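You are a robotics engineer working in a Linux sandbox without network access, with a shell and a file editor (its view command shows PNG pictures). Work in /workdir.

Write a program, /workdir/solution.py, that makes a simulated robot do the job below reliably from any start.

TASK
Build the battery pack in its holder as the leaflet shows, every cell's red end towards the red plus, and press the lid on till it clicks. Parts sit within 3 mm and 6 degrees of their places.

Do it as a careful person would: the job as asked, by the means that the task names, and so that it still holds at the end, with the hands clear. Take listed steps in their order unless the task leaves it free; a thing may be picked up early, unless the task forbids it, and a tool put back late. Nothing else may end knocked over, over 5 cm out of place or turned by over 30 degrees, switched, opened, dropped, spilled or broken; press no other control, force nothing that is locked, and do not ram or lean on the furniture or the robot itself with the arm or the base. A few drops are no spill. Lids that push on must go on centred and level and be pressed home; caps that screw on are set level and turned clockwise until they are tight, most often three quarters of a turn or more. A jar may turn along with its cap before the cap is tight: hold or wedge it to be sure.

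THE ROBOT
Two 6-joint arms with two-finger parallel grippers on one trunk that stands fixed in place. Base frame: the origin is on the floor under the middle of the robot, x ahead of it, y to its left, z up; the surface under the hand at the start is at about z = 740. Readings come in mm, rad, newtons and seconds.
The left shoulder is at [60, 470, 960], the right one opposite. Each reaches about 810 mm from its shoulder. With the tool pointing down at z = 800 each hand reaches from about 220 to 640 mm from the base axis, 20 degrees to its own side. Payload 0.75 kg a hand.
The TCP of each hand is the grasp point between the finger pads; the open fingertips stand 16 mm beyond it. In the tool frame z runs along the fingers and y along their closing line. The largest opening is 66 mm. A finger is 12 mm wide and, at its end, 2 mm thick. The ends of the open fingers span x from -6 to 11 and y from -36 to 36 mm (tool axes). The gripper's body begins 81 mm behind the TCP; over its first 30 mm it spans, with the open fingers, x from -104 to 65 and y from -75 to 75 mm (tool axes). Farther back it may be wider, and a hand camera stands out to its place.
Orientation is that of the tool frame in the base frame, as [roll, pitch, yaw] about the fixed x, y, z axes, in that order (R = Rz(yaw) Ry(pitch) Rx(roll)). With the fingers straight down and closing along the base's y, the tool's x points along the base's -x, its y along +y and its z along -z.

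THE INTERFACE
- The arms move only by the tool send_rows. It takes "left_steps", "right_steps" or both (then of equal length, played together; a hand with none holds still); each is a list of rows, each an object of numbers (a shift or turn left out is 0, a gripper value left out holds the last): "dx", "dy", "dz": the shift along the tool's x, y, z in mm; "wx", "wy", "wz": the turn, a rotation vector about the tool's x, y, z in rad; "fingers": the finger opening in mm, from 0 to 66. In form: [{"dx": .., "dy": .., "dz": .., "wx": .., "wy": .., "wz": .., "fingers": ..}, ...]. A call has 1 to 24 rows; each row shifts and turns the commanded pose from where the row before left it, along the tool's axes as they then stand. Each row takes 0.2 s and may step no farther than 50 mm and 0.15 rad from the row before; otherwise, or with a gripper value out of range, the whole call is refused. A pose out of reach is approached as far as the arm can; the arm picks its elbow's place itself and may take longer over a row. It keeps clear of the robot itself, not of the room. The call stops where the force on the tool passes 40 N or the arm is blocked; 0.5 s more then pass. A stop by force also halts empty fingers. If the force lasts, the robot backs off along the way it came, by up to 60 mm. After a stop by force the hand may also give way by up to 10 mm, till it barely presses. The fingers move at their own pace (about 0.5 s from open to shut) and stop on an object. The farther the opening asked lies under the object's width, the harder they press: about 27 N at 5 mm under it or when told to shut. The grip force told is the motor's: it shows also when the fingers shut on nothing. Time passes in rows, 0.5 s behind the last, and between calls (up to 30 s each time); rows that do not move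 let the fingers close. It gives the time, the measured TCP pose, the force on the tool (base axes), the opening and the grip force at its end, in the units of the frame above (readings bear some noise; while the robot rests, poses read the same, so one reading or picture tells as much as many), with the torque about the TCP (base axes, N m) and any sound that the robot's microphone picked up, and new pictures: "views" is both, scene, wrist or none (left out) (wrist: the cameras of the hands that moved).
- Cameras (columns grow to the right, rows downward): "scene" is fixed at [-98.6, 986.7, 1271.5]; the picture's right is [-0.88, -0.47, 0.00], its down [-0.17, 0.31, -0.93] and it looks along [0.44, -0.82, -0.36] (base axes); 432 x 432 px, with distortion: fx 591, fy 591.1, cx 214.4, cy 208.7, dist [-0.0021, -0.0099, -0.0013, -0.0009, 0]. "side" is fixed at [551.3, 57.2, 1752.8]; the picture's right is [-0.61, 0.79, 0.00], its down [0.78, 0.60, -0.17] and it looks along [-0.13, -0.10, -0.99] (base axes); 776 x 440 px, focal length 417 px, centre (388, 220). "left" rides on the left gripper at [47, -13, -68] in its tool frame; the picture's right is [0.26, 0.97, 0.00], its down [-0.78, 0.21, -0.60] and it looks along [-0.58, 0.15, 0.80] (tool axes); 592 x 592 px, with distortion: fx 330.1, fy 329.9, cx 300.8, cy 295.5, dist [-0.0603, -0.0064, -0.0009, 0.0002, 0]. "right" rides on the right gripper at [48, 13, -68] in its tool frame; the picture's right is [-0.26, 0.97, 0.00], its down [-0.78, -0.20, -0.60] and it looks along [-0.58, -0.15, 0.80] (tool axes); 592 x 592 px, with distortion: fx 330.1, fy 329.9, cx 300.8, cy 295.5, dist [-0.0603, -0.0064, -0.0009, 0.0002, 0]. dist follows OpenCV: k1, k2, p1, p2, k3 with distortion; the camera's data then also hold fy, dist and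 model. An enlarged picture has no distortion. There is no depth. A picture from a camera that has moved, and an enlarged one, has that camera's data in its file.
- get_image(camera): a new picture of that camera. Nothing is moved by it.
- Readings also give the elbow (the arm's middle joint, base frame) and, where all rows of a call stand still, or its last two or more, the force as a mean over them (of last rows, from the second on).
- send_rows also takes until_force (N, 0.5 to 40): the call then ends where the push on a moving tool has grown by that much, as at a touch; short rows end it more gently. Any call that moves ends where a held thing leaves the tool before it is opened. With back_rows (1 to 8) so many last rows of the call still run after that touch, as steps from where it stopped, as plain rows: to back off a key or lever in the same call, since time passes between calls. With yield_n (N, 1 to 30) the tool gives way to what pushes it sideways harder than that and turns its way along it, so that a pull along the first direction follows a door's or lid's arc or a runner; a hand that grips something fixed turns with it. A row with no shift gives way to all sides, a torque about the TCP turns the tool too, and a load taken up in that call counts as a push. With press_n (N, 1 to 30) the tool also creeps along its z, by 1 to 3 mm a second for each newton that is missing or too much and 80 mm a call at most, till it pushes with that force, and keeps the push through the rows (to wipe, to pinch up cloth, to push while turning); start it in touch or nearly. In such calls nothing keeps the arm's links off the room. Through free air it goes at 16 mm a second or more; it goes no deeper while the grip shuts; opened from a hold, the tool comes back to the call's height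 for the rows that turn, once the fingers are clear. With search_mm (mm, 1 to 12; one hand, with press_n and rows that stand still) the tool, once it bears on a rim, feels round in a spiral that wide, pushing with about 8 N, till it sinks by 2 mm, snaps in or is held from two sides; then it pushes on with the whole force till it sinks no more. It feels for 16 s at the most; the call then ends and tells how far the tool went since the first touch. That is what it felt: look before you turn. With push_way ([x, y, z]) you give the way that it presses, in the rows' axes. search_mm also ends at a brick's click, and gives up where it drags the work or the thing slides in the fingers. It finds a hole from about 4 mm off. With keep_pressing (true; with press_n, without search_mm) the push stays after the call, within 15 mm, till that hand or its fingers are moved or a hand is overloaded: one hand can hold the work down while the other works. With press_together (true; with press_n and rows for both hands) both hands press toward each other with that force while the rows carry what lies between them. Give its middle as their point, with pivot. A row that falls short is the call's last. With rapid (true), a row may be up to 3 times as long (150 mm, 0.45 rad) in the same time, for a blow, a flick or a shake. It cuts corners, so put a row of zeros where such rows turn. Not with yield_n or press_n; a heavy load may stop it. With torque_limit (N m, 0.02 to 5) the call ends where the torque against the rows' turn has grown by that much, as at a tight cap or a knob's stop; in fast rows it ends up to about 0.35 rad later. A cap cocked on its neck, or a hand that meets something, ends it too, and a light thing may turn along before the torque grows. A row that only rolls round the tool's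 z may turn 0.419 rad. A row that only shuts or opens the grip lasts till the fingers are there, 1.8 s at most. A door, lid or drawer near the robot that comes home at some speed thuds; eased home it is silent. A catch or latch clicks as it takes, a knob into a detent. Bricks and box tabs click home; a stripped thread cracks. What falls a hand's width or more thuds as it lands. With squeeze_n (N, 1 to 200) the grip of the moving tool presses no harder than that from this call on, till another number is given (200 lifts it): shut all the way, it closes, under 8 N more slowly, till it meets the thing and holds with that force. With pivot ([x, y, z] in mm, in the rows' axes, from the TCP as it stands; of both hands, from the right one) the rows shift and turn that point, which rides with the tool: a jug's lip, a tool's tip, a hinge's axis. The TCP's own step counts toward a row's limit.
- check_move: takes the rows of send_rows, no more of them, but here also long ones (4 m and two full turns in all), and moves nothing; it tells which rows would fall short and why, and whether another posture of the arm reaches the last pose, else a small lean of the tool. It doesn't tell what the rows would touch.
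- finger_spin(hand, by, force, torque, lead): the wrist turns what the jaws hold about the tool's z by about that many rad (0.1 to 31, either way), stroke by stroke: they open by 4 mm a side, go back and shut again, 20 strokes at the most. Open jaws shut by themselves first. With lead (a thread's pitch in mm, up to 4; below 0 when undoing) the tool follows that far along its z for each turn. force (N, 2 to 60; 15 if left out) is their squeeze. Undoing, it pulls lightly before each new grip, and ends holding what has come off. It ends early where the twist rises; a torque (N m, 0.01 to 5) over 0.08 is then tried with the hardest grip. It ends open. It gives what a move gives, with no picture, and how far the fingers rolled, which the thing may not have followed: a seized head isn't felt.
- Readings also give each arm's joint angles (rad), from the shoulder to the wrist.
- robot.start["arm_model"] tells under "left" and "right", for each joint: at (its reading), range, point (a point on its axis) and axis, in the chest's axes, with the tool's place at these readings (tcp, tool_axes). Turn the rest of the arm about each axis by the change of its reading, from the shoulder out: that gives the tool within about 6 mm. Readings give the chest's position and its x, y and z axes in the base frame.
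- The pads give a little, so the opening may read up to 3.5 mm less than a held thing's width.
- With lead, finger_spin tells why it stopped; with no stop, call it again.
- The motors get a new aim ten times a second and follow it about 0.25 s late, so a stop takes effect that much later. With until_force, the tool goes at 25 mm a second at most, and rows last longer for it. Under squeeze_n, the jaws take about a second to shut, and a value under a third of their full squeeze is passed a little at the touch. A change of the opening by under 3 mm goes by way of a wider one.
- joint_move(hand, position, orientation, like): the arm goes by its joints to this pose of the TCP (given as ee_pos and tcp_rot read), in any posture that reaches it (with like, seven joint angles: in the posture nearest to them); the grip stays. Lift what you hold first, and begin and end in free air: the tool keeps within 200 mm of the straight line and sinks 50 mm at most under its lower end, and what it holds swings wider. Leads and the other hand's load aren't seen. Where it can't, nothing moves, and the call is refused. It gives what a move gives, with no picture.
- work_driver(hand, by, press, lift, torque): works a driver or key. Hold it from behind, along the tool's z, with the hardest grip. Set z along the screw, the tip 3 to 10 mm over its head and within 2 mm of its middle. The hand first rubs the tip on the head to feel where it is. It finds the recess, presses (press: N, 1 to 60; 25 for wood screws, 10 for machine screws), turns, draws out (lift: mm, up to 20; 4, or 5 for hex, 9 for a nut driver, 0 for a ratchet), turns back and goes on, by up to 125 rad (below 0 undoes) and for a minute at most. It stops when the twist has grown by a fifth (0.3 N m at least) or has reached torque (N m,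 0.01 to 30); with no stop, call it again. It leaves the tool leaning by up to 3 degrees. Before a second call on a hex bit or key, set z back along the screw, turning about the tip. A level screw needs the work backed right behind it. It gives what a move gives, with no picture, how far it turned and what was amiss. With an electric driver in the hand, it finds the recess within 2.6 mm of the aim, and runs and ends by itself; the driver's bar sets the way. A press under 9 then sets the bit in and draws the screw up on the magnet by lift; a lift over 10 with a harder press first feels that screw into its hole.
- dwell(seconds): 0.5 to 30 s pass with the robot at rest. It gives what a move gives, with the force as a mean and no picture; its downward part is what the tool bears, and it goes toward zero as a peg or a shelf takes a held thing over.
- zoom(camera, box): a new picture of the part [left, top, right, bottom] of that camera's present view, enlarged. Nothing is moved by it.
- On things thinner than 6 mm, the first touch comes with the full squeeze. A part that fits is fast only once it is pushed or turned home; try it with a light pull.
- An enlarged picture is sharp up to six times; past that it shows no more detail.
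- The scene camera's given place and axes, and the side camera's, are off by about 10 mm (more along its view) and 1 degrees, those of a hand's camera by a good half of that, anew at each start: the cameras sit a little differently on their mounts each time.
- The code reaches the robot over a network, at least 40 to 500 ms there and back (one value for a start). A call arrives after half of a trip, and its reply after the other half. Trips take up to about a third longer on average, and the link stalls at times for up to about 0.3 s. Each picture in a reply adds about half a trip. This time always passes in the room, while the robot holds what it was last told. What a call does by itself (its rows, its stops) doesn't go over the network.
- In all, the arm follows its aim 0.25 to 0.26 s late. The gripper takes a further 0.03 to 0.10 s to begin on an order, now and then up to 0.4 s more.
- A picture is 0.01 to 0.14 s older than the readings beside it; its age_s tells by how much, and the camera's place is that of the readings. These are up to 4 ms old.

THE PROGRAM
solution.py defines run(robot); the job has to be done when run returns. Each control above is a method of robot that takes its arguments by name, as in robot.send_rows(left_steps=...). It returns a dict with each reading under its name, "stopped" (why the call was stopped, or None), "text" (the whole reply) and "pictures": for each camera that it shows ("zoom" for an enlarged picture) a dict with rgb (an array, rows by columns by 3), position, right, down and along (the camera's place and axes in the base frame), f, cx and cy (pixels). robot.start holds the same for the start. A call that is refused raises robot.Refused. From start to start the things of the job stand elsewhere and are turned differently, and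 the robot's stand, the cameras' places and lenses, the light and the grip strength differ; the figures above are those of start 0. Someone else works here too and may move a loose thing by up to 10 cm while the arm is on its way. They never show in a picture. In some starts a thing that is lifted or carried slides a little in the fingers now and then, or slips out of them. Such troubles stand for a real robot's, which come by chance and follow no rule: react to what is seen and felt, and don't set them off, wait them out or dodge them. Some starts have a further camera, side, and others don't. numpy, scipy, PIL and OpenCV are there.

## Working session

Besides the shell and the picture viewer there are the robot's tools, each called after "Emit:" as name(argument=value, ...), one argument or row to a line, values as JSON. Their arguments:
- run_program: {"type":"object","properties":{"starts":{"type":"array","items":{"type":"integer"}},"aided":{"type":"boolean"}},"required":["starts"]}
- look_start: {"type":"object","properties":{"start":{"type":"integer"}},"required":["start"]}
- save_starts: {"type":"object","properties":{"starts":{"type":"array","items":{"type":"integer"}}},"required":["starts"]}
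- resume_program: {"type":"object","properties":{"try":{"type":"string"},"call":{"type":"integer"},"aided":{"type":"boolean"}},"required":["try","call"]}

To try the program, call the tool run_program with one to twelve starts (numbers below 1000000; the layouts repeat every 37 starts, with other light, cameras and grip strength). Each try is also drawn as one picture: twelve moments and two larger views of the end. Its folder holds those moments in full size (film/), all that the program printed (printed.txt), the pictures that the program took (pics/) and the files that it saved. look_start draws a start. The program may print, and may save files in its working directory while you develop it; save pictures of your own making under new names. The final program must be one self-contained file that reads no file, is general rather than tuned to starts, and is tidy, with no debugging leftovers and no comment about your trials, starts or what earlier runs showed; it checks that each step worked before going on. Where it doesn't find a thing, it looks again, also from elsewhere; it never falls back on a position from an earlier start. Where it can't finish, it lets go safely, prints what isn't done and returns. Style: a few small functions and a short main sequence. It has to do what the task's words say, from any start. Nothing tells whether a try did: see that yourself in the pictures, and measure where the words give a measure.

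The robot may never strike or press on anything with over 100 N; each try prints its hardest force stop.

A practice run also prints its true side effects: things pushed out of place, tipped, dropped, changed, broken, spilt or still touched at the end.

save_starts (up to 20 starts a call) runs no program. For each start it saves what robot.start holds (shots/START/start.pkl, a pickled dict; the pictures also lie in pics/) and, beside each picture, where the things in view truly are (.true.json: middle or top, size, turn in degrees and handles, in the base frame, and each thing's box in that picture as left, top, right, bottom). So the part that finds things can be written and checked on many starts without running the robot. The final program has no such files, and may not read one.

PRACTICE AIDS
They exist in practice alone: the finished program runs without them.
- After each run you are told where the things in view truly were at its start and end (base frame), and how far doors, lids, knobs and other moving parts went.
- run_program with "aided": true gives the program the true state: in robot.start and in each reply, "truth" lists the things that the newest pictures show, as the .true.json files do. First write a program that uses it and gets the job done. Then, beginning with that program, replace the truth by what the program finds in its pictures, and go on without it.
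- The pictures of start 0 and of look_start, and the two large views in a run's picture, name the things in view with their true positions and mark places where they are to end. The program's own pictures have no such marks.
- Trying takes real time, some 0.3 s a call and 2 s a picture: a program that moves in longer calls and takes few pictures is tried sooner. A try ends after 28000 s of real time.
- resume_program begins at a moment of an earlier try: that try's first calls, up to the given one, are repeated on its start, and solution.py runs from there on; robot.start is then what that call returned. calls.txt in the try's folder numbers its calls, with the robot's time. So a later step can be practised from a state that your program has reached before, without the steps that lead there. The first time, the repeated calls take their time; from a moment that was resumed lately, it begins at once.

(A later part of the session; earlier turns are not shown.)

```bash
cd /workdir; ls; wc -l src/*; cat mk.sh; cat m3.py; cat devlog.py
```

```text
a15.py
a16.py
a17.py
ba.pkl
ba.py
ba2.py
ba3.py
ba3x.py
ba4.py
cal1.py
cmp.py
crop.py
dev.py
devlog.py
e1.py
ex.py
geo.pkl
geo.py
gfit.py
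kin.py
lay.pkl
lay.py
lfit.py
m1.py
m2.py
m3.py
m4.py
m5.py
mk.sh
mock.py
mont.py
old
orth.py
pics
plant.py
runs
sec.py
shots
show.py
solution.py
src
src_v1
start0
t.py
t10.py
t2.py
t3.py
t4.py
t5.py
t6.py
t7.py
t8.py
t9.py
tmp
top.py
tplan.py
tri.py
tsim.py
   92 src/a_math.py
  152 src/b_shapes.py
  223 src/c_sight.py
   91 src/d_world.py
   67 src/e_kin.py
  167 src/f_arm.py
   55 src/f_world.py
  174 src/g_look.py
   87 src/h_plan.py
  124 src/i_hands.py
 1232 total
#!/bin/bash
# mk.sh [devmain.py [upto [checkpoint]]] : dev build with that main; without argument the final build
cd /workdir
if [ -n "$1" ]; then (cat src/*.py devlog.py; echo "UPTO = ${2:-99}; RESUME = '$3'"; cat $1) > solution.py; else cat src/*.py | grep -v '# dev$' > solution.py; fi
python -c "import ast;ast.parse(open('solution.py').read())"
def run(robot):
    robot = Spy(robot); done = 0
    try:
        if RESUME:
            world = restore(robot, RESUME); done = sum(t.seated for t in world.things); Dev.calls = int(RESUME.split("ck")[-1][:-4])
        else:
            world = World(robot)
            for arm in world.arms: calibrate(world, arm)
            survey(world, REST)
            checkpoint(world, "surveyed"); report(world)
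        for kind, base, local in list(seats(world))[done:UPTO]:
            install(world, kind, base, local)
            checkpoint(world, kind)
    except Exception: print(traceback.format_exc()[-600:]); log(traceback.format_exc())
    report(world); print("seated", sum(t.seated for t in world.things), "calls", Dev.calls)

# ---------------------------------------------------------------- dev only
import pickle, time, os, traceback, sys
np.set_printoptions(precision=2, suppress=True, linewidth=200)
class Dev: calls = 0; t = 0.0; out = None; truth = {}; views = []; t0 = time.time(); base = 0
def log(*a):
    if Dev.out is None: Dev.out = open("log.txt", "a")
    print(f"[{Dev.calls}]", *[round(x, 2) if isinstance(x, float) else x for x in a], file=Dev.out, flush=True)
def fmt(P):
    r = Rotation.from_matrix(P[:3, :3]).as_euler("xyz") / DEG
    return "(%.1f %.1f %.1f | %.1f %.1f %.1f)" % (*P[:3, 3], *r)
def log_move(arm, start, goal, tag, way, moving, free, miss=""):
    r = arm.reply; I = lambda v: " ".join("%d" % round(1e3 * x) for x in v)
    log(" " + tag, arm.name[0], "t%.0f" % r["t"], "miss", I(arm.joints.read - goal), "| lag", I(arm.joints.read - arm.aim), "| F", np.round(r[arm.name + "_force"]), "step", I(goal - start), miss)
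    with open("moves.pkl", "ab") as f:
        pickle.dump(dict(n=Dev.calls, arm=arm.name, tag=tag, way=way, moving=moving, free=free, start=start, goal=goal, read=arm.joints.read, aim=arm.aim, t=r["t"], F=r[arm.name + "_force"], M=r[arm.name + "_moment"], held=arm.held and arm.held.kind), f)
def log_view(view):
    view.n = Dev.calls
    cv2.imwrite(f"v{view.n}.png", Dev.last["rgb"][..., ::-1]); pickle.dump({k: v for k, v in Dev.last.items() if k != "rgb"}, open(f"v{view.n}.pkl", "wb"))
    log("view", view.arm.name, "tool", fmt(view.arm.tool.place()), "open", view.arm.opening)
def log_sight(view, thing, g, ok):
    kind = thing if isinstance(thing, str) else getattr(thing, "kind", "hand")
    P = view.camera.place() @ g.place
    d = between(thing.place(), P) / [1, 1, 1, DEG, DEG, DEG] if getattr(thing, "known", kind == "hand") else ""
    log("  see" if ok else "  NOT", kind, "%.2f/%.0f" % (g.support, g.amount), "way %.1f" % getattr(g, "way", 9), fmt(P), d)
    L = []
    if hasattr(g, "strokes"):
        k = g.strokes; sh = k.slopes @ g.twist; t, w = k.pull(sh, .8)
        L = np.c_[k.middle + k.inward * sh[:, None], k.span, w].astype("f2")
    with open("sights.pkl", "ab") as f:
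        pickle.dump(dict(n=view.n, arm=view.arm.name, kind=kind, ok=ok, lines=L, place=g.place, args=getattr(g, "args", None), camera=view.camera.place(), tool=view.seen(view.arm.tool.place()), opening=view.arm.opening, read=view.arm.joints.read), f)
_init = Sighting.__init__
def _sighting(self, picture, shape, place, spread, covers):
    names = {id(s): k for k, s in SHAPES.items()}
    self.args = (place, spread, [(names.get(id(s), "hand"), p.astype("f4"), m) for s, p, m in covers])
    _init(self, picture, shape, place, spread, covers)
Sighting.__init__ = _sighting
class Spy:
    def __init__(s, robot): s.__dict__.update(robot=robot, start=robot.start, Refused=robot.Refused)
    def __getattr__(s, name):
        def call(**kw):
            r = getattr(s.robot, name)(**kw); Dev.calls += 1
            if name == "get_image": Dev.last = r["pictures"][kw["camera"]]
            extra = [l for l in r["text"].split("\n") if l and not l.startswith(("t:", "left_", "right_", "chest", "left joints", "right joints", "truth"))]
            if extra and name != "get_image": log("TEXT", extra)
            for t in r.get("truth", []) if isinstance(r.get("truth"), list) else r.get("truth", {}).get("things", []): Dev.truth[(t["name"], Dev.calls)] = t
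            return r
        return call
def checkpoint(world, tag):
    robots = [a.robot for a in world.arms]
    state = dict(spread=world.errors.spread, frames=[], arms=[], tag=tag, world={k: v for k, v in world.__dict__.items() if k not in ("errors", "things", "holder", "shell", "lid", "arms")})
    F = world.errors.frames
    for f in F:
        state["frames"].append({k: (F.index(v) if k == "parent" and v else v) for k, v in f.__dict__.items() if k not in ("errors", "shape", "slot")})
    for a in world.arms:
        state["arms"].append(dict(aim=a.aim, lag=a.lag, usual=a.usual, parked=a.parked, mount=a.mount, held=F.index(a.held) if a.held else None))
    pickle.dump(state, open(f"ck{Dev.calls}.pkl", "wb")); log("CHECKPOINT", tag, "real", round(time.time() - Dev.t0), "cpu", round(time.process_time()))
def restore(robot, path):
    state = pickle.load(open(path, "rb")) if isinstance(path, str) else path
    for n in SIDES:
        if n not in robot.start["pictures"]: robot.start["pictures"][n] = dict(position=np.zeros(3), right=[1, 0, 0], down=[0, 1, 0], along=[0, 0, 1])
    world = World(robot); F = world.errors.frames; world.errors.spread = state["spread"]; world.__dict__.update(state["world"])
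    for f, d in zip(F, state["frames"]):
        f.__dict__.update(d); f.parent = None if d["parent"] is None else F[d["parent"]]
    for a, d in zip(world.arms, state["arms"]):
        a.__dict__.update(d); a.held = None if d["held"] is None else F[d["held"]]
    return world
def report(world):
    for a in world.arms: log(a.name, "offset", (1e3 * a.joints.offset).round(), "sd", (1e3 * np.sqrt(np.diag(world.errors.spread)[a.joints.slot])).round(1), "mount", between(a.mount, a.camera.local) / [1, 1, 1, DEG, DEG, DEG], "sd", np.sqrt(np.diag(world.errors.spread)[a.camera.slot]) / [1, 1, 1, DEG, DEG, DEG])
    for t in world.things: log(t.kind, t.known, t.seated, fmt(t.place()), fmt(inverse(world.shell.place()) @ t.place()) if t.seated else "")
```

```bash
cd /workdir; cat src/a_math.py src/b_shapes.py src/c_sight.py
```

```text
"""Builds the battery pack: shell, plates, electronics, cells and lid.

The hand cameras match the known shapes of the parts against their pictures.
One Kalman filter holds where the parts are and how far the arms read wrong.
A planner chooses hand, grip and lean, and puts a part down on the way where
no single grip reaches both ends. Units are mm, rad and newtons.
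"""
import functools
import itertools

import cv2
import numpy as np
from scipy.linalg import block_diag
from scipy.ndimage import maximum_filter1d
from scipy.spatial import ConvexHull
from scipy.spatial.transform import Rotation

TABLE = 740.0
DEG = np.pi / 180


class Trouble(Exception):
    """A step that could not be done."""


# ---------------------------------------------------------------- poses

def spin(axis, angle):
    """Rotation matrices about the x, y or z axis (0, 1, 2)."""
    i, j = (axis + 1) % 3, (axis + 2) % 3
    turn = np.zeros(np.shape(angle) + (3, 3))
    turn[..., axis, axis] = 1
    turn[..., i, i] = turn[..., j, j] = np.cos(angle)
    turn[..., j, i] = np.sin(angle)
    turn[..., i, j] = -np.sin(angle)
    return turn


def rigid(turn, place):
    frame = np.zeros(np.shape(turn)[:-2] + (4, 4))
    frame[..., :3, :3], frame[..., :3, 3], frame[..., 3, 3] = turn, place, 1
    return frame


def pose(x=0, y=0, z=0, yaw=0.0, pitch=0.0, roll=0.0):
    return rigid(spin(2, yaw) @ spin(1, pitch) @ spin(0, roll), (x, y, z))


def nudge(twist):
    """The pose of a shift and a rotation vector."""
    return rigid(Rotation.from_rotvec(twist[3:]).as_matrix(), twist[:3])


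def between(start, end):
    """The shift and rotation vector from one pose to another, in the first one's axes."""
    step = inverse(start) @ end
    return np.r_[step[:3, 3], Rotation.from_matrix(step[:3, :3]).as_rotvec()]


def inverse(frame):
    back = frame[:3, :3].T
    return rigid(back, -back @ frame[:3, 3])


def carry(frame, points):
    """Points in the axes of a frame, or of each of many frames, given in the axes around it."""
    if frame.ndim == 2:
        return points @ frame[:3, :3].T + frame[:3, 3]
    return points @ np.swapaxes(frame[..., :3, :3], -1, -2) + frame[..., None, :3, 3]


def adjoint(frame):
    turn, out = frame[:3, :3], np.zeros((6, 6))
    out[:3, :3] = out[3:, 3:] = turn
    out[:3, 3:] = np.cross(frame[:3, 3], turn.T).T
    return out


def heading(frame):
    return np.arctan2(frame[1, 0], frame[0, 0])


def length(vectors):
    return np.linalg.norm(vectors, axis=-1)


def raised(frame, height):
    return pose(z=height) @ frame


DOWN = pose(pitch=np.pi)


# ---------------------------------------------------------------- shapes

def rectangle(x0, x1, y0, y1, z):
    return np.array([[x0, y0, z], [x1, y0, z], [x1, y1, z], [x0, y1, z]], float)


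def block(x0, x1, y0, y1, z0, z1):
    return np.r_[rectangle(x0, x1, y0, y1, z0), rectangle(x0, x1, y0, y1, z1)]


def ring(x, y, z, radius, sides=12):
    angle = np.arange(sides) * 2 * np.pi / sides
    return np.c_[x + radius * np.cos(angle), y + radius * np.sin(angle), np.full(sides, z)]


def barrel(*rings):
    """Corners of a round body along x, from its (x, radius) pairs."""
    return np.concatenate([ring(0, 0, x, radius, 24)[:, [2, 0, 1]] for x, radius in rings])


def cross(x, y, z, arm, half):
    quarter = np.array([[arm, -half, 0], [arm, half, 0], [half, half, 0]])
    return np.concatenate([quarter @ spin(2, k * np.pi / 2).T for k in range(4)]) + (x, y, z)


def sides(loop, keep=slice(None)):
    """The edges of a flat loop that runs anticlockwise as seen from outside."""
    normal = np.cross(loop, np.roll(loop, -1, 0)).sum(0)
    normals = np.broadcast_to(normal / length(normal), loop.shape)
    return np.stack([loop, np.roll(loop, -1, 0), normals], 1)[keep]


class Shape:
    """Convex solids, with the look that their outlines and edges have on the inside.

    A patch (length, width, height, look) is what stands out from above, and
    marks (points, look) tell one end from the other.
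    """

    def __init__(self, solids, outlines=(), edges=(), patch=None, marks=None):
        self.solids, self.outlines, self.edges = solids, outlines, edges
        self.patch, self.marks = patch, marks
        self.faces = [np.unique(ConvexHull(s).equations.round(5), axis=0) for s in solids]
        self.low, self.high = np.concatenate(solids).min(0), np.concatenate(solids).max(0)
        self.corners = block(*np.c_[self.low, self.high].ravel())


PITCH, LANE, RADIUS = 69.3, 22.28, 9.1
BASE, FLOOR, RIB, WALL = 8.0, 2.5, 11.6, 12.5
LID_TOP, BAR_TOP = 17.3, 27.4
TIP = np.array([3.3, 0, 16])
ALONG, ACROSS = [0, 2], [1, 3]


def holder_shape():
    rims = [(-108, 108, -53.5, -47.9), (-108, 25.5, 47.9, 53.5), (67, 108, 47.9, 53.5),
            (-116.2, -110.6, -48, 48), (110.6, 116.2, -48, 48)]
    edges = [(sides(rectangle(-132, 132, -62.6, 62.6, BASE), ALONG), "pale"),
             (sides(rectangle(-140.3, 140.3, -54, 54, BASE), ACROSS), "pale"),
             (sides(cross(128.25, 0, BASE + .6, 8.1, 2.1)), "red"),
             (sides(rectangle(-130.35, -126.15, -8.1, 8.1, BASE + .6)), "dark")]
    edges += [(sides(ring(x, y, BASE + 1.6, 3.55)), "blue") for x in (-129.3, 129.3) for y in (-50, 50)]
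    edges += [(sides(rectangle(*rim, BASE + 6.1), ALONG if k < 3 else ACROSS), "light")
              for k, rim in enumerate(rims)]
    solids = [block(-140.3, 140.3, -62.6, 62.6, 0, BASE)] + [block(*rim, BASE, BASE + 6.1) for rim in rims]
    return Shape(solids, [], edges, (280, 125, BASE, "beige"), (ring(128.25, 0, BASE, 1), "red"))


def shell_shape():
    ribs = [(x - 31.7, x + 31.7, y - .6, y + .6, RIB) for x in (-PITCH, 0, PITCH) for y in (-LANE, 0)]
    walls = [(-105, 105, *y, WALL) for y in ((-44.9, -43.7), (21.5, 23.15), (43.7, 44.9))]
    ends = [(x - .4, x + .4, -44, 44, WALL) for x in (-106.8, 106.8)]
    stops = [(x - .6, x + .6, 24, 43, 10.5) for x in (-97.5, 17.2, 29.1, 63.45, 76.3, 100.6)]
    clamps = [(x - 4.1, x + 4.1, *y, 10.5) for x in (-88.7, 8.2) for y in ((24, 31), (35.9, 43))]
    cheeks = [(78, 99, *y, 10.5) for y in ((24, 26.8), (39.9, 43))]
    pluses = [(24.15 + x, y, FLOOR + .1) for x in (-PITCH, 0, PITCH) for y in LANE * np.arange(-1.5, 1)]
    edges = [(sides(rectangle(*top), keep), "light")
             for tops, keep in ((ribs + walls, ALONG), (stops + clamps, ACROSS),
                                (clamps[::2] + cheeks[:1], [2]), (clamps[1::2] + cheeks[1:], [0]))
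             for top in tops]
    edges += [(sides(cross(*plus, 4.1, 1.1)), "red") for plus in pluses]
    solids = [block(-107.4, 107.4, -45.5, 45.5, 0, FLOOR), block(26.5, 65, 45.5, 52.5, 0, 5)]
    for x0, x1, y0, y1, z in ribs + walls + ends + stops + clamps + cheeks:
        solids.append(np.r_[rectangle(x0, x1, y0, y1, z),
                            block(x0 - .7, x1 + .7, y0 - .7, y1 + .7, FLOOR, z - 1.5)])
    outline = np.r_[block(-107.6, 107.6, -45.7, 45.7, 0, WALL - 2), rectangle(-107.1, 107.1, -44.9, 44.9, WALL)]
    return Shape(solids, [(outline, "dark")], edges, (215, 91, 8, "dark"), (np.array(pluses), "red"))


def plate_shape():
    edges = [(sides(rectangle(-28, 28, -1, 1, 9), ALONG), "light"),
             (sides(rectangle(28, 31, -1.5, 1.5, 9), [0, 1, 2]), "light"),
             (sides(rectangle(-31, -28, -1.5, 1.5, 9), [0, 2, 3]), "light")]
    return Shape([block(-31, 31, -1, 1, -9, 9)], [], edges, (62, 2, 9, "light"))


def brick_shape(long, wide, high, look):
    body = block(-long / 2, long / 2, -wide / 2, wide / 2, -high / 2, high / 2)
    return Shape([body], [], [(sides(body[4:]), look)], (long, wide, high / 2, look))


def connector_shape():
    body = block(-15, 15, -9, 9, -9, 9)
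    return Shape([body], [(body, "blue")], [], (32, 20, 2, "blue"))


def cell_shape():
    green = barrel((-32.5, RADIUS - .7), (-31.7, RADIUS), (20.6, RADIUS))
    red = barrel((20.6, RADIUS), (31.7, RADIUS), (32.5, RADIUS - .7))
    cap = np.array([[x, y, 8] for x in (24, 26, 28) for y in (-4, 0, 4)])
    return Shape([barrel((-32.4, RADIUS - .1), (32.4, RADIUS - .1))], [(green, "green"), (red, "red")],
                 [], (65, 18, 0, "vivid"), (cap, "red"))


def lid_shape():
    body, bar = block(-110.5, 110.5, -47.8, 47.8, 0, LID_TOP), block(-69.4, 69.4, -6.9, 6.9, LID_TOP, BAR_TOP)
    label = np.array([[x, y, LID_TOP] for x in range(-75, 75, 2) for y in range(-38, -17, 3)])
    return Shape([body, bar], [(body, "dark")], [(sides(bar[4:]), "light")],
                 (222, 98, 9, "dark"), (label, "light"))


def finger_section(side, opening, rise):
    """The corners of a finger so far above its tip."""
    return np.array([[x, side * (opening / 2 + y), TIP[2] - rise] for x in (-1.7 - .35 * rise, 8.5 + .2 * rise)
                     for y in (.096 * rise, 1.77 + .443 * rise)])


@functools.cache
def hand_shape(opening):
    wedges, roots = [], []
    for side in (1, -1):
        wedges.append(np.r_[finger_section(side, opening, 0), finger_section(side, opening, 55)])
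        back = [[x, side * (opening / 2 + y), z] for x, z, out in ((-26, -80, 40), (28, -80, 40), (27, -45, 28))
                for y in (5.5, out)]
        roots.append(np.r_[wedges[-1][4:], back])
    return Shape(wedges + roots, [(wedge, "dark") for wedge in wedges])


def hand_points(opening):
    """Points on the fingers, the cameras and the rail, which must stay clear of things."""
    rises = (0, 2, 4, 7, 10, 14, 19, 26, 35, 45, 55)
    fingers = [finger_section(side, opening, rise)[1::2] for side in (1, -1) for rise in rises]
    body = [(x, y, z) for x, z, half in ((-104, -94, 22), (-80, -88, 22), (65, -56, 30), (45, -56, 30),
                                         (70, -85, 30), (-25, -81, 75), (30, -81, 75), (-45, -200, 45), (45, -200, 45))
            for y in np.linspace(-half, half, 5)]
    return np.concatenate(fingers + [body])


SHAPES = {"holder": holder_shape(), "shell": shell_shape(), "plate": plate_shape(),
          "board": brick_shape(110, 3, 18, "green"), "connector": connector_shape(),
          "cutout": brick_shape(20, 10, 17, "white"), "cell": cell_shape(), "lid": lid_shape()}

# ---------------------------------------------------------------- pictures

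class Picture:
    """A hand camera's picture with its lens; points are in the camera's own axes."""

    def __init__(self, data):
        self.rgb = cv2.GaussianBlur(data["rgb"].astype("f4"), (0, 0), .6)
        self.focal = np.array([data["f"], data.get("fy", data["f"])])
        self.centre = np.array([data["cx"], data["cy"]])
        self.lens = data.get("dist", np.zeros(5))
        self.size = np.array(self.rgb.shape[1::-1])

    def pixels(self, points):
        x, y = np.moveaxis(points[..., :2] / np.maximum(points[..., 2:], 1), -1, 0)
        k1, k2, p1, p2, k3 = self.lens
        r2 = np.minimum(x * x + y * y, 2.2)
        gain = 1 + r2 * (k1 + r2 * (k2 + r2 * k3))
        bent = np.stack([x * gain + 2 * p1 * x * y + p2 * (r2 + 2 * x * x),
                         y * gain + 2 * p2 * x * y + p1 * (r2 + 2 * y * y)], -1)
        return self.centre + self.focal * bent

    def shows(self, pixels, border=4):
        return ((pixels > border) & (pixels < self.size - border)).all(-1)

    def colours(self, pixels):
        flat = pixels.reshape(len(pixels), -1, 2).astype("f4")
        found = cv2.remap(self.rgb, flat, None, cv2.INTER_LINEAR, borderMode=cv2.BORDER_REPLICATE)
        return found.reshape(pixels.shape[:-1] + (3,))


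def quality(rgb, look):
    """How much a colour has of a look; a step of 1 is a plain edge."""
    total = rgb.sum(-1) + 40
    red, green, blue = np.moveaxis(rgb, -1, 0) / total
    if look in ("light", "dark"):
        return np.log(total) * (5 if look == "light" else -5)
    if look == "beige":
        return 14 * (blue - red) - 5 * np.log(.8 * np.median(total) / total).clip(0)
    if look == "vivid":
        return 14 * np.maximum(green - red, red - green - .25).clip(-.03, .15)
    if look == "white":
        return 5 * np.log(rgb[..., 2] + 15)
    return 15 * {"red": red - green, "green": green - red, "blue": blue - red, "pale": blue - red}[look]


def visible_edges(shape, place):
    """(start, end, look) of the edges that face a camera; the inside is to their left."""
    eye = inverse(place)[:3, 3]
    for edges, look in shape.edges:
        towards = eye - edges[:, 0]
        for start, end, _ in edges[(towards * edges[:, 2]).sum(1) > .12 * length(towards)]:
            yield start, end, look
    for corners, look in shape.outlines:
        seen = carry(place, corners)
        if seen[:, 2].min() > 5:
            hull = corners[ConvexHull(seen[:, :2] / seen[:, 2:]).vertices[::-1]]
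            for start, end in zip(hull, np.roll(hull, -1, 0)):
                yield start, end, look


def hidden(points, shape, place, margin):
    """Which points, given in camera axes, lie behind a shape."""
    back = inverse(place)
    eye, rays = back[:3, 3], points @ back[:3, :3].T
    behind = np.zeros(len(points), bool)
    for faces in shape.faces:
        slope = rays @ faces[:, :3].T + 1e-9
        meet = (margin - faces[:, 3] - faces[:, :3] @ eye) / slope
        enter = np.where(slope < 0, meet, 0).max(1)
        behind |= enter < np.where(slope > 0, meet, 1).min(1).clip(None, 1)
    return behind


class Strokes:
    """Short pieces of a shape's edges, with the colour steps found across each of them."""

    def __init__(self, picture, shape, place, covers, spread):
        pieces, looks = [np.zeros((0, 2, 3))], []
        step = max(5.0, length(place[:3, 3]) / 30)
        for start, end, look in visible_edges(shape, place):
            stops = np.linspace(start, end, int(length(end - start) / step) + 2)
            pieces.append(np.stack([stops[:-1], stops[1:]], 1))
            looks += [look] * (len(stops) - 1)
        pieces = np.concatenate(pieces)
        seen = carry(place, pieces)
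        ends = picture.pixels(seen)
        keep = picture.shows(ends).all(1) & (length(ends[:, 1] - ends[:, 0]) > 1.5)
        keep &= ~hidden(seen.mean(1), shape, place, -.3)
        for other, other_place, margin in covers:
            keep &= ~hidden(seen.reshape(-1, 3), other, other_place, margin).reshape(-1, 2).any(1)
        self.points, self.looks, ends = pieces[keep].mean(1), np.array(looks)[keep], ends[keep]
        self.span = ends[:, 1] - ends[:, 0]
        self.size = length(self.span).clip(None, 12) / 12
        self.inward = self.span[:, ::-1] * (1, -1) / length(self.span)[:, None]
        self.middle = picture.pixels(carry(place, self.points))
        moved = [picture.pixels(carry(place @ nudge(twist), self.points)) for twist in 1e-5 * np.eye(6)]
        self.slopes = ((moved - self.middle) * self.inward).sum(-1).T / 1e-5
        if len(self.points):
            doubt = np.sqrt(((self.slopes @ spread) * self.slopes).sum(1))
            self.find_steps(picture, np.clip(2.5 * np.quantile(doubt, .9) + 3, 4, 30))

    def find_steps(self, picture, reach, count=5):
        offsets = np.arange(-int(reach) - 2, int(reach) + 2.1, .5)
        line = self.middle[:, None] + np.linspace(-.35, .35, 5)[:, None] * self.span[:, None]
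        grid = line[:, :, None] + offsets[:, None] * self.inward[:, None, None]
        profile = picture.colours(grid).mean(1)
        slope = length(np.gradient(profile, axis=1))
        before, here, after = slope[:, 2:-4], slope[:, 3:-3], slope[:, 4:-2]
        peak = (here > before) & (here >= after)
        where = offsets[3:-3] + .25 * (after - before) / np.maximum(2 * here - before - after, 1e-6)
        inner, outer = profile[:, 6:], profile[:, :-6]
        step = .3 * np.tanh(10 * length(inner - outer) / (length(inner + outer) + 40))
        for look in set(self.looks):
            rows = self.looks == look
            wanted = np.tanh(quality(inner[rows], look) - quality(outer[rows], look))
            step[rows] = np.maximum(step[rows], wanted)
        power = step * peak
        best = np.argsort(-power, axis=1)[:, :count]
        self.steps, self.power = (np.take_along_axis(a, best, 1) for a in (where * peak, power))

    def pull(self, shifts, blur):
        """Where each stroke is drawn to, and how hard, when it stands at these shifts."""
        draw = self.power * np.exp(-.5 * ((self.steps - shifts[..., None]) / blur) ** 2) + 1e-9
        sharp = draw ** 2
        return (sharp * self.steps).sum(-1) / sharp.sum(-1), draw.max(-1)

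    def settle(self, centre, spread, tries):
        """The twist that lays the strokes on colour steps best, from many beginnings."""
        root = np.linalg.cholesky(spread + 1e-12 * np.eye(6))
        slopes, base = self.slopes @ root, self.slopes @ centre
        guess = np.random.default_rng(0).normal(size=(tries, 6)) * (np.arange(tries) > 0)[:, None]
        shifts = (base + guess @ slopes.T) * (tries > 1)
        for blur in (3, 2.2, 1.6, 1.2, 1, .8, .8) if tries > 1 else (1, .8, .8):
            target, draw = self.pull(shifts, blur)
            weighted = (draw * self.size / blur ** 2)[..., None] * slopes
            system = np.eye(6) + weighted.transpose(0, 2, 1) @ slopes
            guess = np.linalg.solve(system, weighted.transpose(0, 2, 1) @ (target - base)[..., None])[..., 0]
            shifts = base + guess @ slopes.T
        score = self.pull(shifts, .8)[1] @ self.size - .15 * (guess ** 2).sum(1)
        return centre + root @ guess[score.argmax()]


class Sighting:
    """A shape matched to a picture: its place in camera axes, and how well it is known."""

    def __init__(self, picture, shape, place, spread, covers):
        expected, window, self.support, self.amount = place, spread, 0.0, 0.0
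        for tries in (120, 1, 1):
            self.place = place
            strokes = Strokes(picture, shape, place, covers, window)
            if strokes.size.sum() < 1.5:
                return
            twist = strokes.settle(between(place, expected), spread, tries)
            place, window = place @ nudge(twist), 0 * spread
        target, draw = strokes.pull(strokes.slopes @ twist, .8)
        self.amount = strokes.size.sum()
        self.support = draw @ strokes.size / self.amount
        weighted = (draw * strokes.size / .8 ** 2)[:, None] * strokes.slopes
        self.firmness, self.drive = weighted.T @ strokes.slopes, weighted.T @ target
        self.strokes, self.twist = strokes, twist


def right_way_round(picture, shape, place):
    """From -1 to 1: whether a shape's marks show where they should, not at the other end."""
    points, look = shape.marks
    here, there = (picture.pixels(carry(place, points * flip)) for flip in ((1, 1, 1), (-1, -1, 1)))
    both = picture.shows(here) & picture.shows(there)
    if not both.any():
        return 0.0
    ours, theirs = (quality(picture.colours(p[None, both]), look).mean() for p in (here, there))
    return np.tanh(2 * (ours - max(theirs, 1.5 if look == "red" else -np.inf)))


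def plan_view(picture, camera, centre, reach, grain, covers):
    """A level square around a point as seen from above, and where it is really in view."""
    steps = np.arange(-int(reach / grain), int(reach / grain) + 1) * grain
    x, y = np.meshgrid(steps, steps)
    points = carry(inverse(camera), np.stack([x, y, 0 * x], -1) + centre)
    pixels = picture.pixels(points)
    coarse = points[::4, ::4]
    covered = np.zeros(coarse.shape[:2], bool)
    for shape, place, margin in covers:
        covered |= hidden(coarse.reshape(-1, 3), shape, place, margin).reshape(covered.shape)
    free = cv2.resize((~covered).astype("u1"), x.shape, interpolation=cv2.INTER_NEAREST) > 0
    return picture.colours(pixels), free & picture.shows(pixels) & (points[..., 2] > 30)


def patches(picture, camera, patch, centre, reach, covers, count):
    """Level poses, the best first, where a rectangle of this look stands out near a point."""
    long, wide, height, look = patch
    grain = max(1, wide / 30)
    rgb, free = plan_view(picture, camera, np.add(centre, (0, 0, height)), reach + long / 2, grain, covers)
    if free.sum() < 2 * long * wide / grain ** 2:
        return []
    values = np.zeros(free.shape, "f4")
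    values[free] = quality(rgb[free], look)
    values[free] -= np.median(values[free])
    third, width, strip = (2 * int(v / grain / 2) + 1 for v in (long / 3, wide, max(3, wide / 4)))
    aside, beyond = (width + strip) // 2 + 1, (3 * third + strip) // 2 + 2
    middle, hits = (len(free) - 1) / 2, []
    for yaw in np.linspace(0, np.pi, int(np.pi * long / max(4.5, wide / 2)), endpoint=False):
        turn = cv2.getRotationMatrix2D((middle, middle), yaw / DEG, 1)
        turned = cv2.warpAffine(values, turn, free.shape)
        inside, flank, end = (cv2.blur(turned, size) for size in ((third, width), (third, strip), (strip, width)))
        flanks = np.roll(flank, aside, 0), np.roll(flank, -aside, 0)
        inside -= .25 * (flanks[0] + flanks[1]) + .5 * np.maximum(*flanks)
        score = np.minimum(inside, np.minimum(np.roll(inside, third, 1), np.roll(inside, -third, 1)))
        end -= .5 * (np.roll(flank, aside, 0) + np.roll(flank, -aside, 0))
        score += .3 * inside - .3 * np.maximum(np.roll(end, beyond, 1), np.roll(end, -beyond, 1)).clip(0)
        for _ in range(count):
            _, best, _, (column, row) = cv2.minMaxLoc(score)
            cv2.rectangle(score, (column - 2 * third, row - aside), (column + 2 * third, row + aside), -9, -1)
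            shift = spin(2, yaw) @ ((column - middle) * grain, (row - middle) * grain, 0)
            if best > .3 and length(shift) < reach:
                hits.append((best, pose(*(centre + shift), yaw)))
    kept = []
    for _, hit in sorted(hits, key=lambda hit: -hit[0]):
        apart = [abs(carry(inverse(other), hit[:3, 3])[:2]) / (long, max(wide, 12)) for other in kept]
        if len(kept) < count and all(gap.max() > .6 for gap in apart):
            kept.append(hit)
    return kept
```

```bash
cd /workdir; cat src/d_world.py src/e_kin.py src/f_arm.py
```

```text
# ---------------------------------------------------------------- the filter

def spread_of(x, y, z, roll, pitch, yaw):
    """A covariance from deviations in mm and degrees."""
    return np.diag([x, y, z, roll * DEG, pitch * DEG, yaw * DEG]) ** 2


SHAPE_DOUBT = spread_of(.15, .15, .15, .08, .08, .08)


class Filter:
    """A Kalman filter over the small errors of all frames, six numbers for each."""

    def __init__(self):
        self.frames, self.spread = [], np.zeros((0, 0))

    def add(self, frame):
        self.frames.append(frame)
        self.spread = np.pad(self.spread, (0, 6))
        return slice(len(self.spread) - 6, len(self.spread))

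    def link(self, camera, thing):
        """How the errors move a thing, in its own axes, as a camera sees it."""
        return adjoint(inverse(thing.place())) @ (thing.motion() - camera.motion())

    def doubt(self, camera, thing):
        link = self.link(camera, thing)
        return link @ self.spread @ link.T

    def learn(self, camera, thing, sighting):
        soften = np.linalg.inv(np.eye(6) + sighting.firmness @ SHAPE_DOUBT)
        firmness, drive = soften @ sighting.firmness, soften @ sighting.drive
        done = np.zeros(len(self.spread))
        for _ in range(3):
            link = self.link(camera, thing)
            miss = between(sighting.place, inverse(camera.place()) @ thing.place()) - link @ done
            shared = self.spread @ link.T
            gain = shared @ np.linalg.inv(np.eye(6) + firmness @ link @ shared)
            change = gain @ (drive - firmness @ miss) - done
            for frame in self.frames:
                frame.adjust(change[frame.slot])
            done += change
        self.spread -= gain @ firmness @ shared.T
        self.spread = (self.spread + self.spread.T) / 2


class Frame:
    """A pose that rides on another frame, or on the ground where it has no parent."""

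    def __init__(self, errors, parent=None, local=None, spread=0.0):
        self.errors, self.slot = errors, errors.add(self)
        self.put(parent, local, spread)

    def put(self, parent, local, spread):
        self.parent, self.local = parent, np.eye(4) if local is None else local
        self.errors.spread[self.slot] = self.errors.spread[:, self.slot] = 0
        self.loosen(spread)

    def loosen(self, spread):
        self.errors.spread[self.slot, self.slot] += spread

    def fade(self, keep, spread):
        """Forgets all but a share of an error that wanders about zero."""
        self.local = nudge(keep * between(np.eye(4), self.local))
        self.errors.spread[self.slot] *= keep
        self.errors.spread[:, self.slot] *= keep
        self.loosen((1 - keep ** 2) * spread)

    def adjust(self, twist):
        self.local = self.local @ nudge(twist)

    def place(self):
        return self.parent.place() @ self.local if self.parent else self.local

    def motion(self):
        """The twist, in base axes, that each error of the filter gives this frame."""
        motion = self.parent.motion() if self.parent else np.zeros((6, len(self.errors.spread)))
        motion[:, self.slot] = adjoint(self.place())
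        return motion


class Thing(Frame):
    def __init__(self, errors, kind):
        super().__init__(errors)
        self.kind, self.shape, self.known, self.seated = kind, SHAPES[kind], False, False

    def distance(self, point):
        """How far a point is from the thing, as seen from above."""
        local = carry(inverse(self.place()), point)
        return length((local - local.clip(self.shape.low, self.shape.high))[:2])

# ---------------------------------------------------------------- the arms' build

SIDES = {"left": -1, "right": 1}
UPPER, FORE, HAND = np.array([59.5, 0, 300]), 300.0, 199.7
LOWEST = np.array([-1.6, -1.6, .56, -2.7, .25, -2.95])
HIGHEST = np.array([1.6, 1.15, 2.8, 2.7, 2.1, 2.95])


def shoulder(side):
    return np.array([60, -470.0 * side, 960])


def chain(side, joints):
    """The tool's pose, and each joint's twist in base axes."""
    turn, place, twists = np.eye(3), shoulder(side), []
    links = (0 * UPPER, UPPER, (0, 0, FORE), 0 * UPPER, 0 * UPPER, (0, 0, HAND))
    for angle, axis, link in zip(joints, (2, 1, 1, 2, 1, 2), links):
        sense = side if axis == 2 else 1
        twists.append((place, sense * turn[:, axis]))
        turn = turn @ spin(axis, sense * angle)
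        place = place + turn @ link
    points, axes = np.array(twists).transpose(1, 0, 2)
    return rigid(turn, place), np.c_[np.cross(points, axes), axes].T


def joints_for(side, tools):
    """Joint angles, elbow up, for tool poses; the elbow is past its limit where they are too far."""
    wrist = tools[..., :3, 3] - HAND * tools[..., :3, 2] - shoulder(side)
    upper, kink = length(UPPER), np.arctan2(UPPER[0], UPPER[2])
    bend = np.arccos(np.clip((length(wrist) ** 2 - upper ** 2 - FORE ** 2) / (2 * upper * FORE), -1, .96))
    swing = np.arctan2(wrist[..., 1], wrist[..., 0])
    lift = (np.arctan2(length(wrist[..., :2]), wrist[..., 2]) - kink
            - np.arctan2(FORE * np.sin(bend), upper + FORE * np.cos(bend)))
    rest = np.swapaxes(spin(2, swing) @ spin(1, lift + bend + kink), -1, -2) @ tools[..., :3, :3]
    return np.stack([side * swing, lift, bend + kink,
                     side * np.arctan2(rest[..., 1, 2], rest[..., 0, 2]),
                     np.arccos(np.clip(rest[..., 2, 2], -1, 1)),
                     side * np.arctan2(rest[..., 2, 1], -rest[..., 2, 0])], -1)


def read_tool(reply, name):
    return rigid(Rotation.from_euler("xyz", reply[name + "_tcp_rot"]).as_matrix(), reply[name + "_ee_pos"])


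def read_camera(data):
    axes = Rotation.from_matrix(np.array([data["right"], data["down"], data["along"]]).T)
    return rigid(axes.as_matrix(), data["position"])


class Joints(Frame):
    """The chain of an arm; its six errors are the offsets of the joint readings."""

    def __init__(self, errors, side, tool):
        super().__init__(errors, spread=.04 ** 2 * np.eye(6))
        self.side, self.read, self.offset = side, joints_for(side, tool), np.zeros(6)

    def adjust(self, twist):
        self.offset = self.offset + twist

    def place(self):
        return chain(self.side, self.read + self.offset)[0]

    def motion(self):
        motion = np.zeros((6, len(self.errors.spread)))
        motion[:, self.slot] = chain(self.side, self.read + self.offset)[1]
        return motion

# ---------------------------------------------------------------- moving an arm

SAG = np.array([1, 1.024, 1, 1, 1, 1])
CREEP = np.array([.04, .016, .14, .02, .08, .01])
NUDGES = np.mgrid[-7:8, -7:8, -20:5].reshape(3, -1).T
TUNE = dict(g1=.6, g2=.7, g3=.3, wz=.4, wt=25, wy=40, pen=.15, noise=1., wide=1.05)  # dev
PLAY = spread_of(.4, .4, .4, .12, .12, .12)
ROW = ("dx", "dy", "dz", "wx", "wy", "wz")


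def slack(joints):
    """How far friction keeps each joint from its aim."""
    return TUNE["wide"] * 1e-3 * np.array([3, 13.5 + 12 * joints[1], 8.3, 2.7, 5, 4])


class Arm:
    """An arm with soft joints, which stick within some slack of their aim and creep from there."""

    def __init__(self, world, robot, name):
        self.world, self.robot, self.name, self.side = world, robot, name, SIDES[name]
        tool = read_tool(robot.start, name)
        self.mount = inverse(tool) @ read_camera(robot.start["pictures"][name])
        self.joints = Joints(world.errors, self.side, tool)
        self.tool = Frame(world.errors, self.joints, spread=PLAY)
        self.camera = Frame(world.errors, self.tool, self.mount, spread_of(4, 4, 7, .4, .4, .4))
        self.aim, self.held, self.parked = self.joints.read, None, False
        self.note(robot.start)

    def note(self, reply):
        self.stands_at(read_tool(reply, self.name))
        self.reply, self.opening = reply, reply[self.name + "_opening"]
        self.tool.shape = hand_shape(round(self.opening, 1))

    def stands_at(self, tool):
        read = joints_for(self.side, tool)
        self.tool.fade(np.exp(-length(read - self.joints.read) / .8), PLAY)
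        self.joints.read = read

    def solve(self, tools):
        """The joint readings at which the tool truly has these poses."""
        return joints_for(self.side, tools @ inverse(self.tool.local)) - self.joints.offset

    def rows(self, aim):
        for count in itertools.count(1):
            poses = [chain(self.side, joints)[0] for joints in np.linspace(self.aim, aim, count + 1)]
            steps = np.array([between(*pair) for pair in itertools.pairwise(poses)])
            if length(steps[:, :3]).max() < 45 and length(steps[:, 3:]).max() < .14:
                self.aim = aim
                return [dict(zip(ROW, step)) for step in steps.round(6).tolist()]

    def send(self, rows, **options):
        """Plays rows, and tells whether they ran to their end."""
        for first in range(0, len(rows), 24):
            self.note(self.robot.send_rows(**{self.name + "_steps": rows[first:first + 24]}, **options))
            if self.reply["stopped"]:
                log("stopped", self.reply["stopped"])  # dev
                self.aim = self.joints.read
                return False
        return True

    def follow(self, path, free=True):
        """Leads the joints through readings, each aim set beyond them by the slack."""
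        rows, last, start = [], self.joints.read, self.joints.read
        for joints in path:
            way = np.sign(joints - last) * (abs(joints - last) > 1.5e-3)
            taut, aim = (np.where(way, (at + way * slack(at)) / SAG, self.aim) for at in (last, joints))
            if abs(taut - self.aim).max() > .008 and abs(joints - last).max() < .08:
                rows += self.rows(taut)
            rows += self.rows(aim)
            last = np.where(way, joints, last)
        ended = self.send(rows)
        log_move(self, start, last, "F", way < 0, way != 0, free)  # dev
        if ended and free:
            self.aim = self.aim + TUNE["g1"] * (self.joints.read - last) * abs(way)
        return ended

    def glide(self, *goals, free=True):
        """Goes straight from pose to pose."""
        poses = []
        for start, goal in itertools.pairwise((self.tool.place(), *goals)):
            twist = between(start, goal)
            count = int(max(length(twist[:3]), 100 * length(twist[3:])) / 6) + 1
            poses += [start @ nudge(twist * share) for share in np.linspace(0, 1, count + 1)[1:]]
        return self.follow(self.solve(np.array(poses)), free)

    def lift(self, height, free=True):
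        return self.glide(raised(self.tool.place(), height), free=free)

    def shift(self, frame, goal):
        """Takes a frame on the tool to a pose close by. The aim does not turn, which would jolt the arm."""
        start, room = self.joints.read, slack(self.joints.read)
        effect = adjoint(inverse(frame.place())) @ self.joints.motion()[:, self.joints.slot]
        weights = np.array([1, 1, TUNE["wz"], TUNE["wt"], TUNE["wt"], TUNE["wy"]])
        aims = joints_for(self.side, rigid(np.broadcast_to(np.eye(3), (len(NUDGES), 3, 3)), NUDGES) @ chain(self.side, self.aim)[0])
        pulls = aims * SAG - start
        moves = pulls - (1 - CREEP) * pulls.clip(-room, room)
        unsure = TUNE["pen"] * (pulls.clip(-room, room) - (self.aim * SAG - start).clip(-room, room))
        cost = length((moves @ effect.T - between(frame.place(), goal)) * weights) ** 2 + unsure ** 2 @ (weights ** 2 @ effect ** 2)
        best = cost.argmin()
        self.send(self.rows(aims[best]))
        log_move(self, start, start + moves[best], "S", moves[best] < 0, abs(pulls[best]) > room, True, between(goal, frame.place())[:3])  # dev
        self.aim = self.aim + np.where(abs(pulls[best]) > room, TUNE["g2"], TUNE["g3"]) * (self.joints.read - start - moves[best])

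    def square(self, frame, goal, tolerance):
        """Comes down on a pose anew till a frame on the tool is turned like it, to within an angle."""
        for _ in range(6):
            log("square", between(frame.place(), goal) / [1, 1, 1, DEG, DEG, DEG])  # dev
            if length(between(frame.place(), goal)[3:] * (.3, .5, 1)) < tolerance:
                return
            tool = goal @ inverse(frame.place()) @ self.tool.place()
            self.glide(raised(tool, 7), tool)

    def sink(self, frame, goal, tolerance):
        """Lets a frame on the tool down to a point in short steps; gives how far above it stays."""
        stalls = 0
        for _ in range(10):
            miss = frame.place()[:3, 3] - goal
            if stalls == 2 or (miss[2] < .6 and length(miss[:2]) < tolerance):
                break
            step = miss[2].clip(0, 4)
            self.shift(frame, goal + (0, 0, miss[2] - step))
            stalls = stalls + 1 if frame.place()[2, 3] - goal[2] > miss[2] - .3 * step and step > .6 else 0
        return frame.place()[2, 3] - goal[2]

    def points(self):
        points = hand_points(self.opening)
        if self.held:
            points = np.r_[points, carry(self.held.local, self.held.shape.corners)]
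        return points

    def travel(self, goal):
        """Goes up, over and down to a pose, with the other arm out of the way."""
        self.parked = False
        start, end = self.joints.read, self.solve(goal)
        route = np.linspace(start, end, int(abs(end - start).max() / .09) + 2) + self.joints.offset
        tools = np.array([chain(self.side, joints)[0] for joints in route]) @ self.tool.local
        lifts = (55 - self.world.headroom(carry(tools, self.points())).min(1)).clip(0)
        lifts = maximum_filter1d(lifts, 3)
        poses = [raised(tool, lift) for tool, lift in zip(tools, lifts)]
        poses = [raised(tools[0], lift) for lift in np.arange(20, lifts[0], 20)] + poses
        poses += [raised(goal, lift) for lift in np.arange(0, lifts[-1], 20)[::-1]]
        return self.follow(self.solve(np.array(poses)))

    def fingers(self, opening):
        return self.send([{"fingers": float(opening)}])

    def grasp(self, thing):
        """Shuts the fingers, which turn a part square to their pads and centre it."""
        self.fingers(0)
        local = inverse(self.tool.place()) @ thing.place()
        across = np.array([0, np.sign(local[1, 1]), 0])
        along = local[:3, 0] * (1, 0, 1) / length(local[::2, 0])
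        turn = np.c_[along, across, np.cross(along, across)]
        pinched = carry(inverse(local), TIP) * (1, 0, 1) + (0, GRIPS[thing.kind].middle, 0)
        thing.put(self.tool, rigid(turn, TIP * (1, 0, 1) - turn @ pinched), spread_of(.7, .3, .6, 1.5, 1.5, .7))
        self.held = thing
        log("grasp", thing.kind, self.opening, fmt(inverse(thing.local) @ DOWN), "was", fmt(inverse(local) @ DOWN))  # dev

    def release(self):
        self.fingers(GRIPS[self.held.kind].width + 4)
        self.held = None

    def park(self):
        if not self.parked:
            self.travel(pose(290, -400 * self.side, 1000, .3 * self.side) @ DOWN)
            self.parked = True
```

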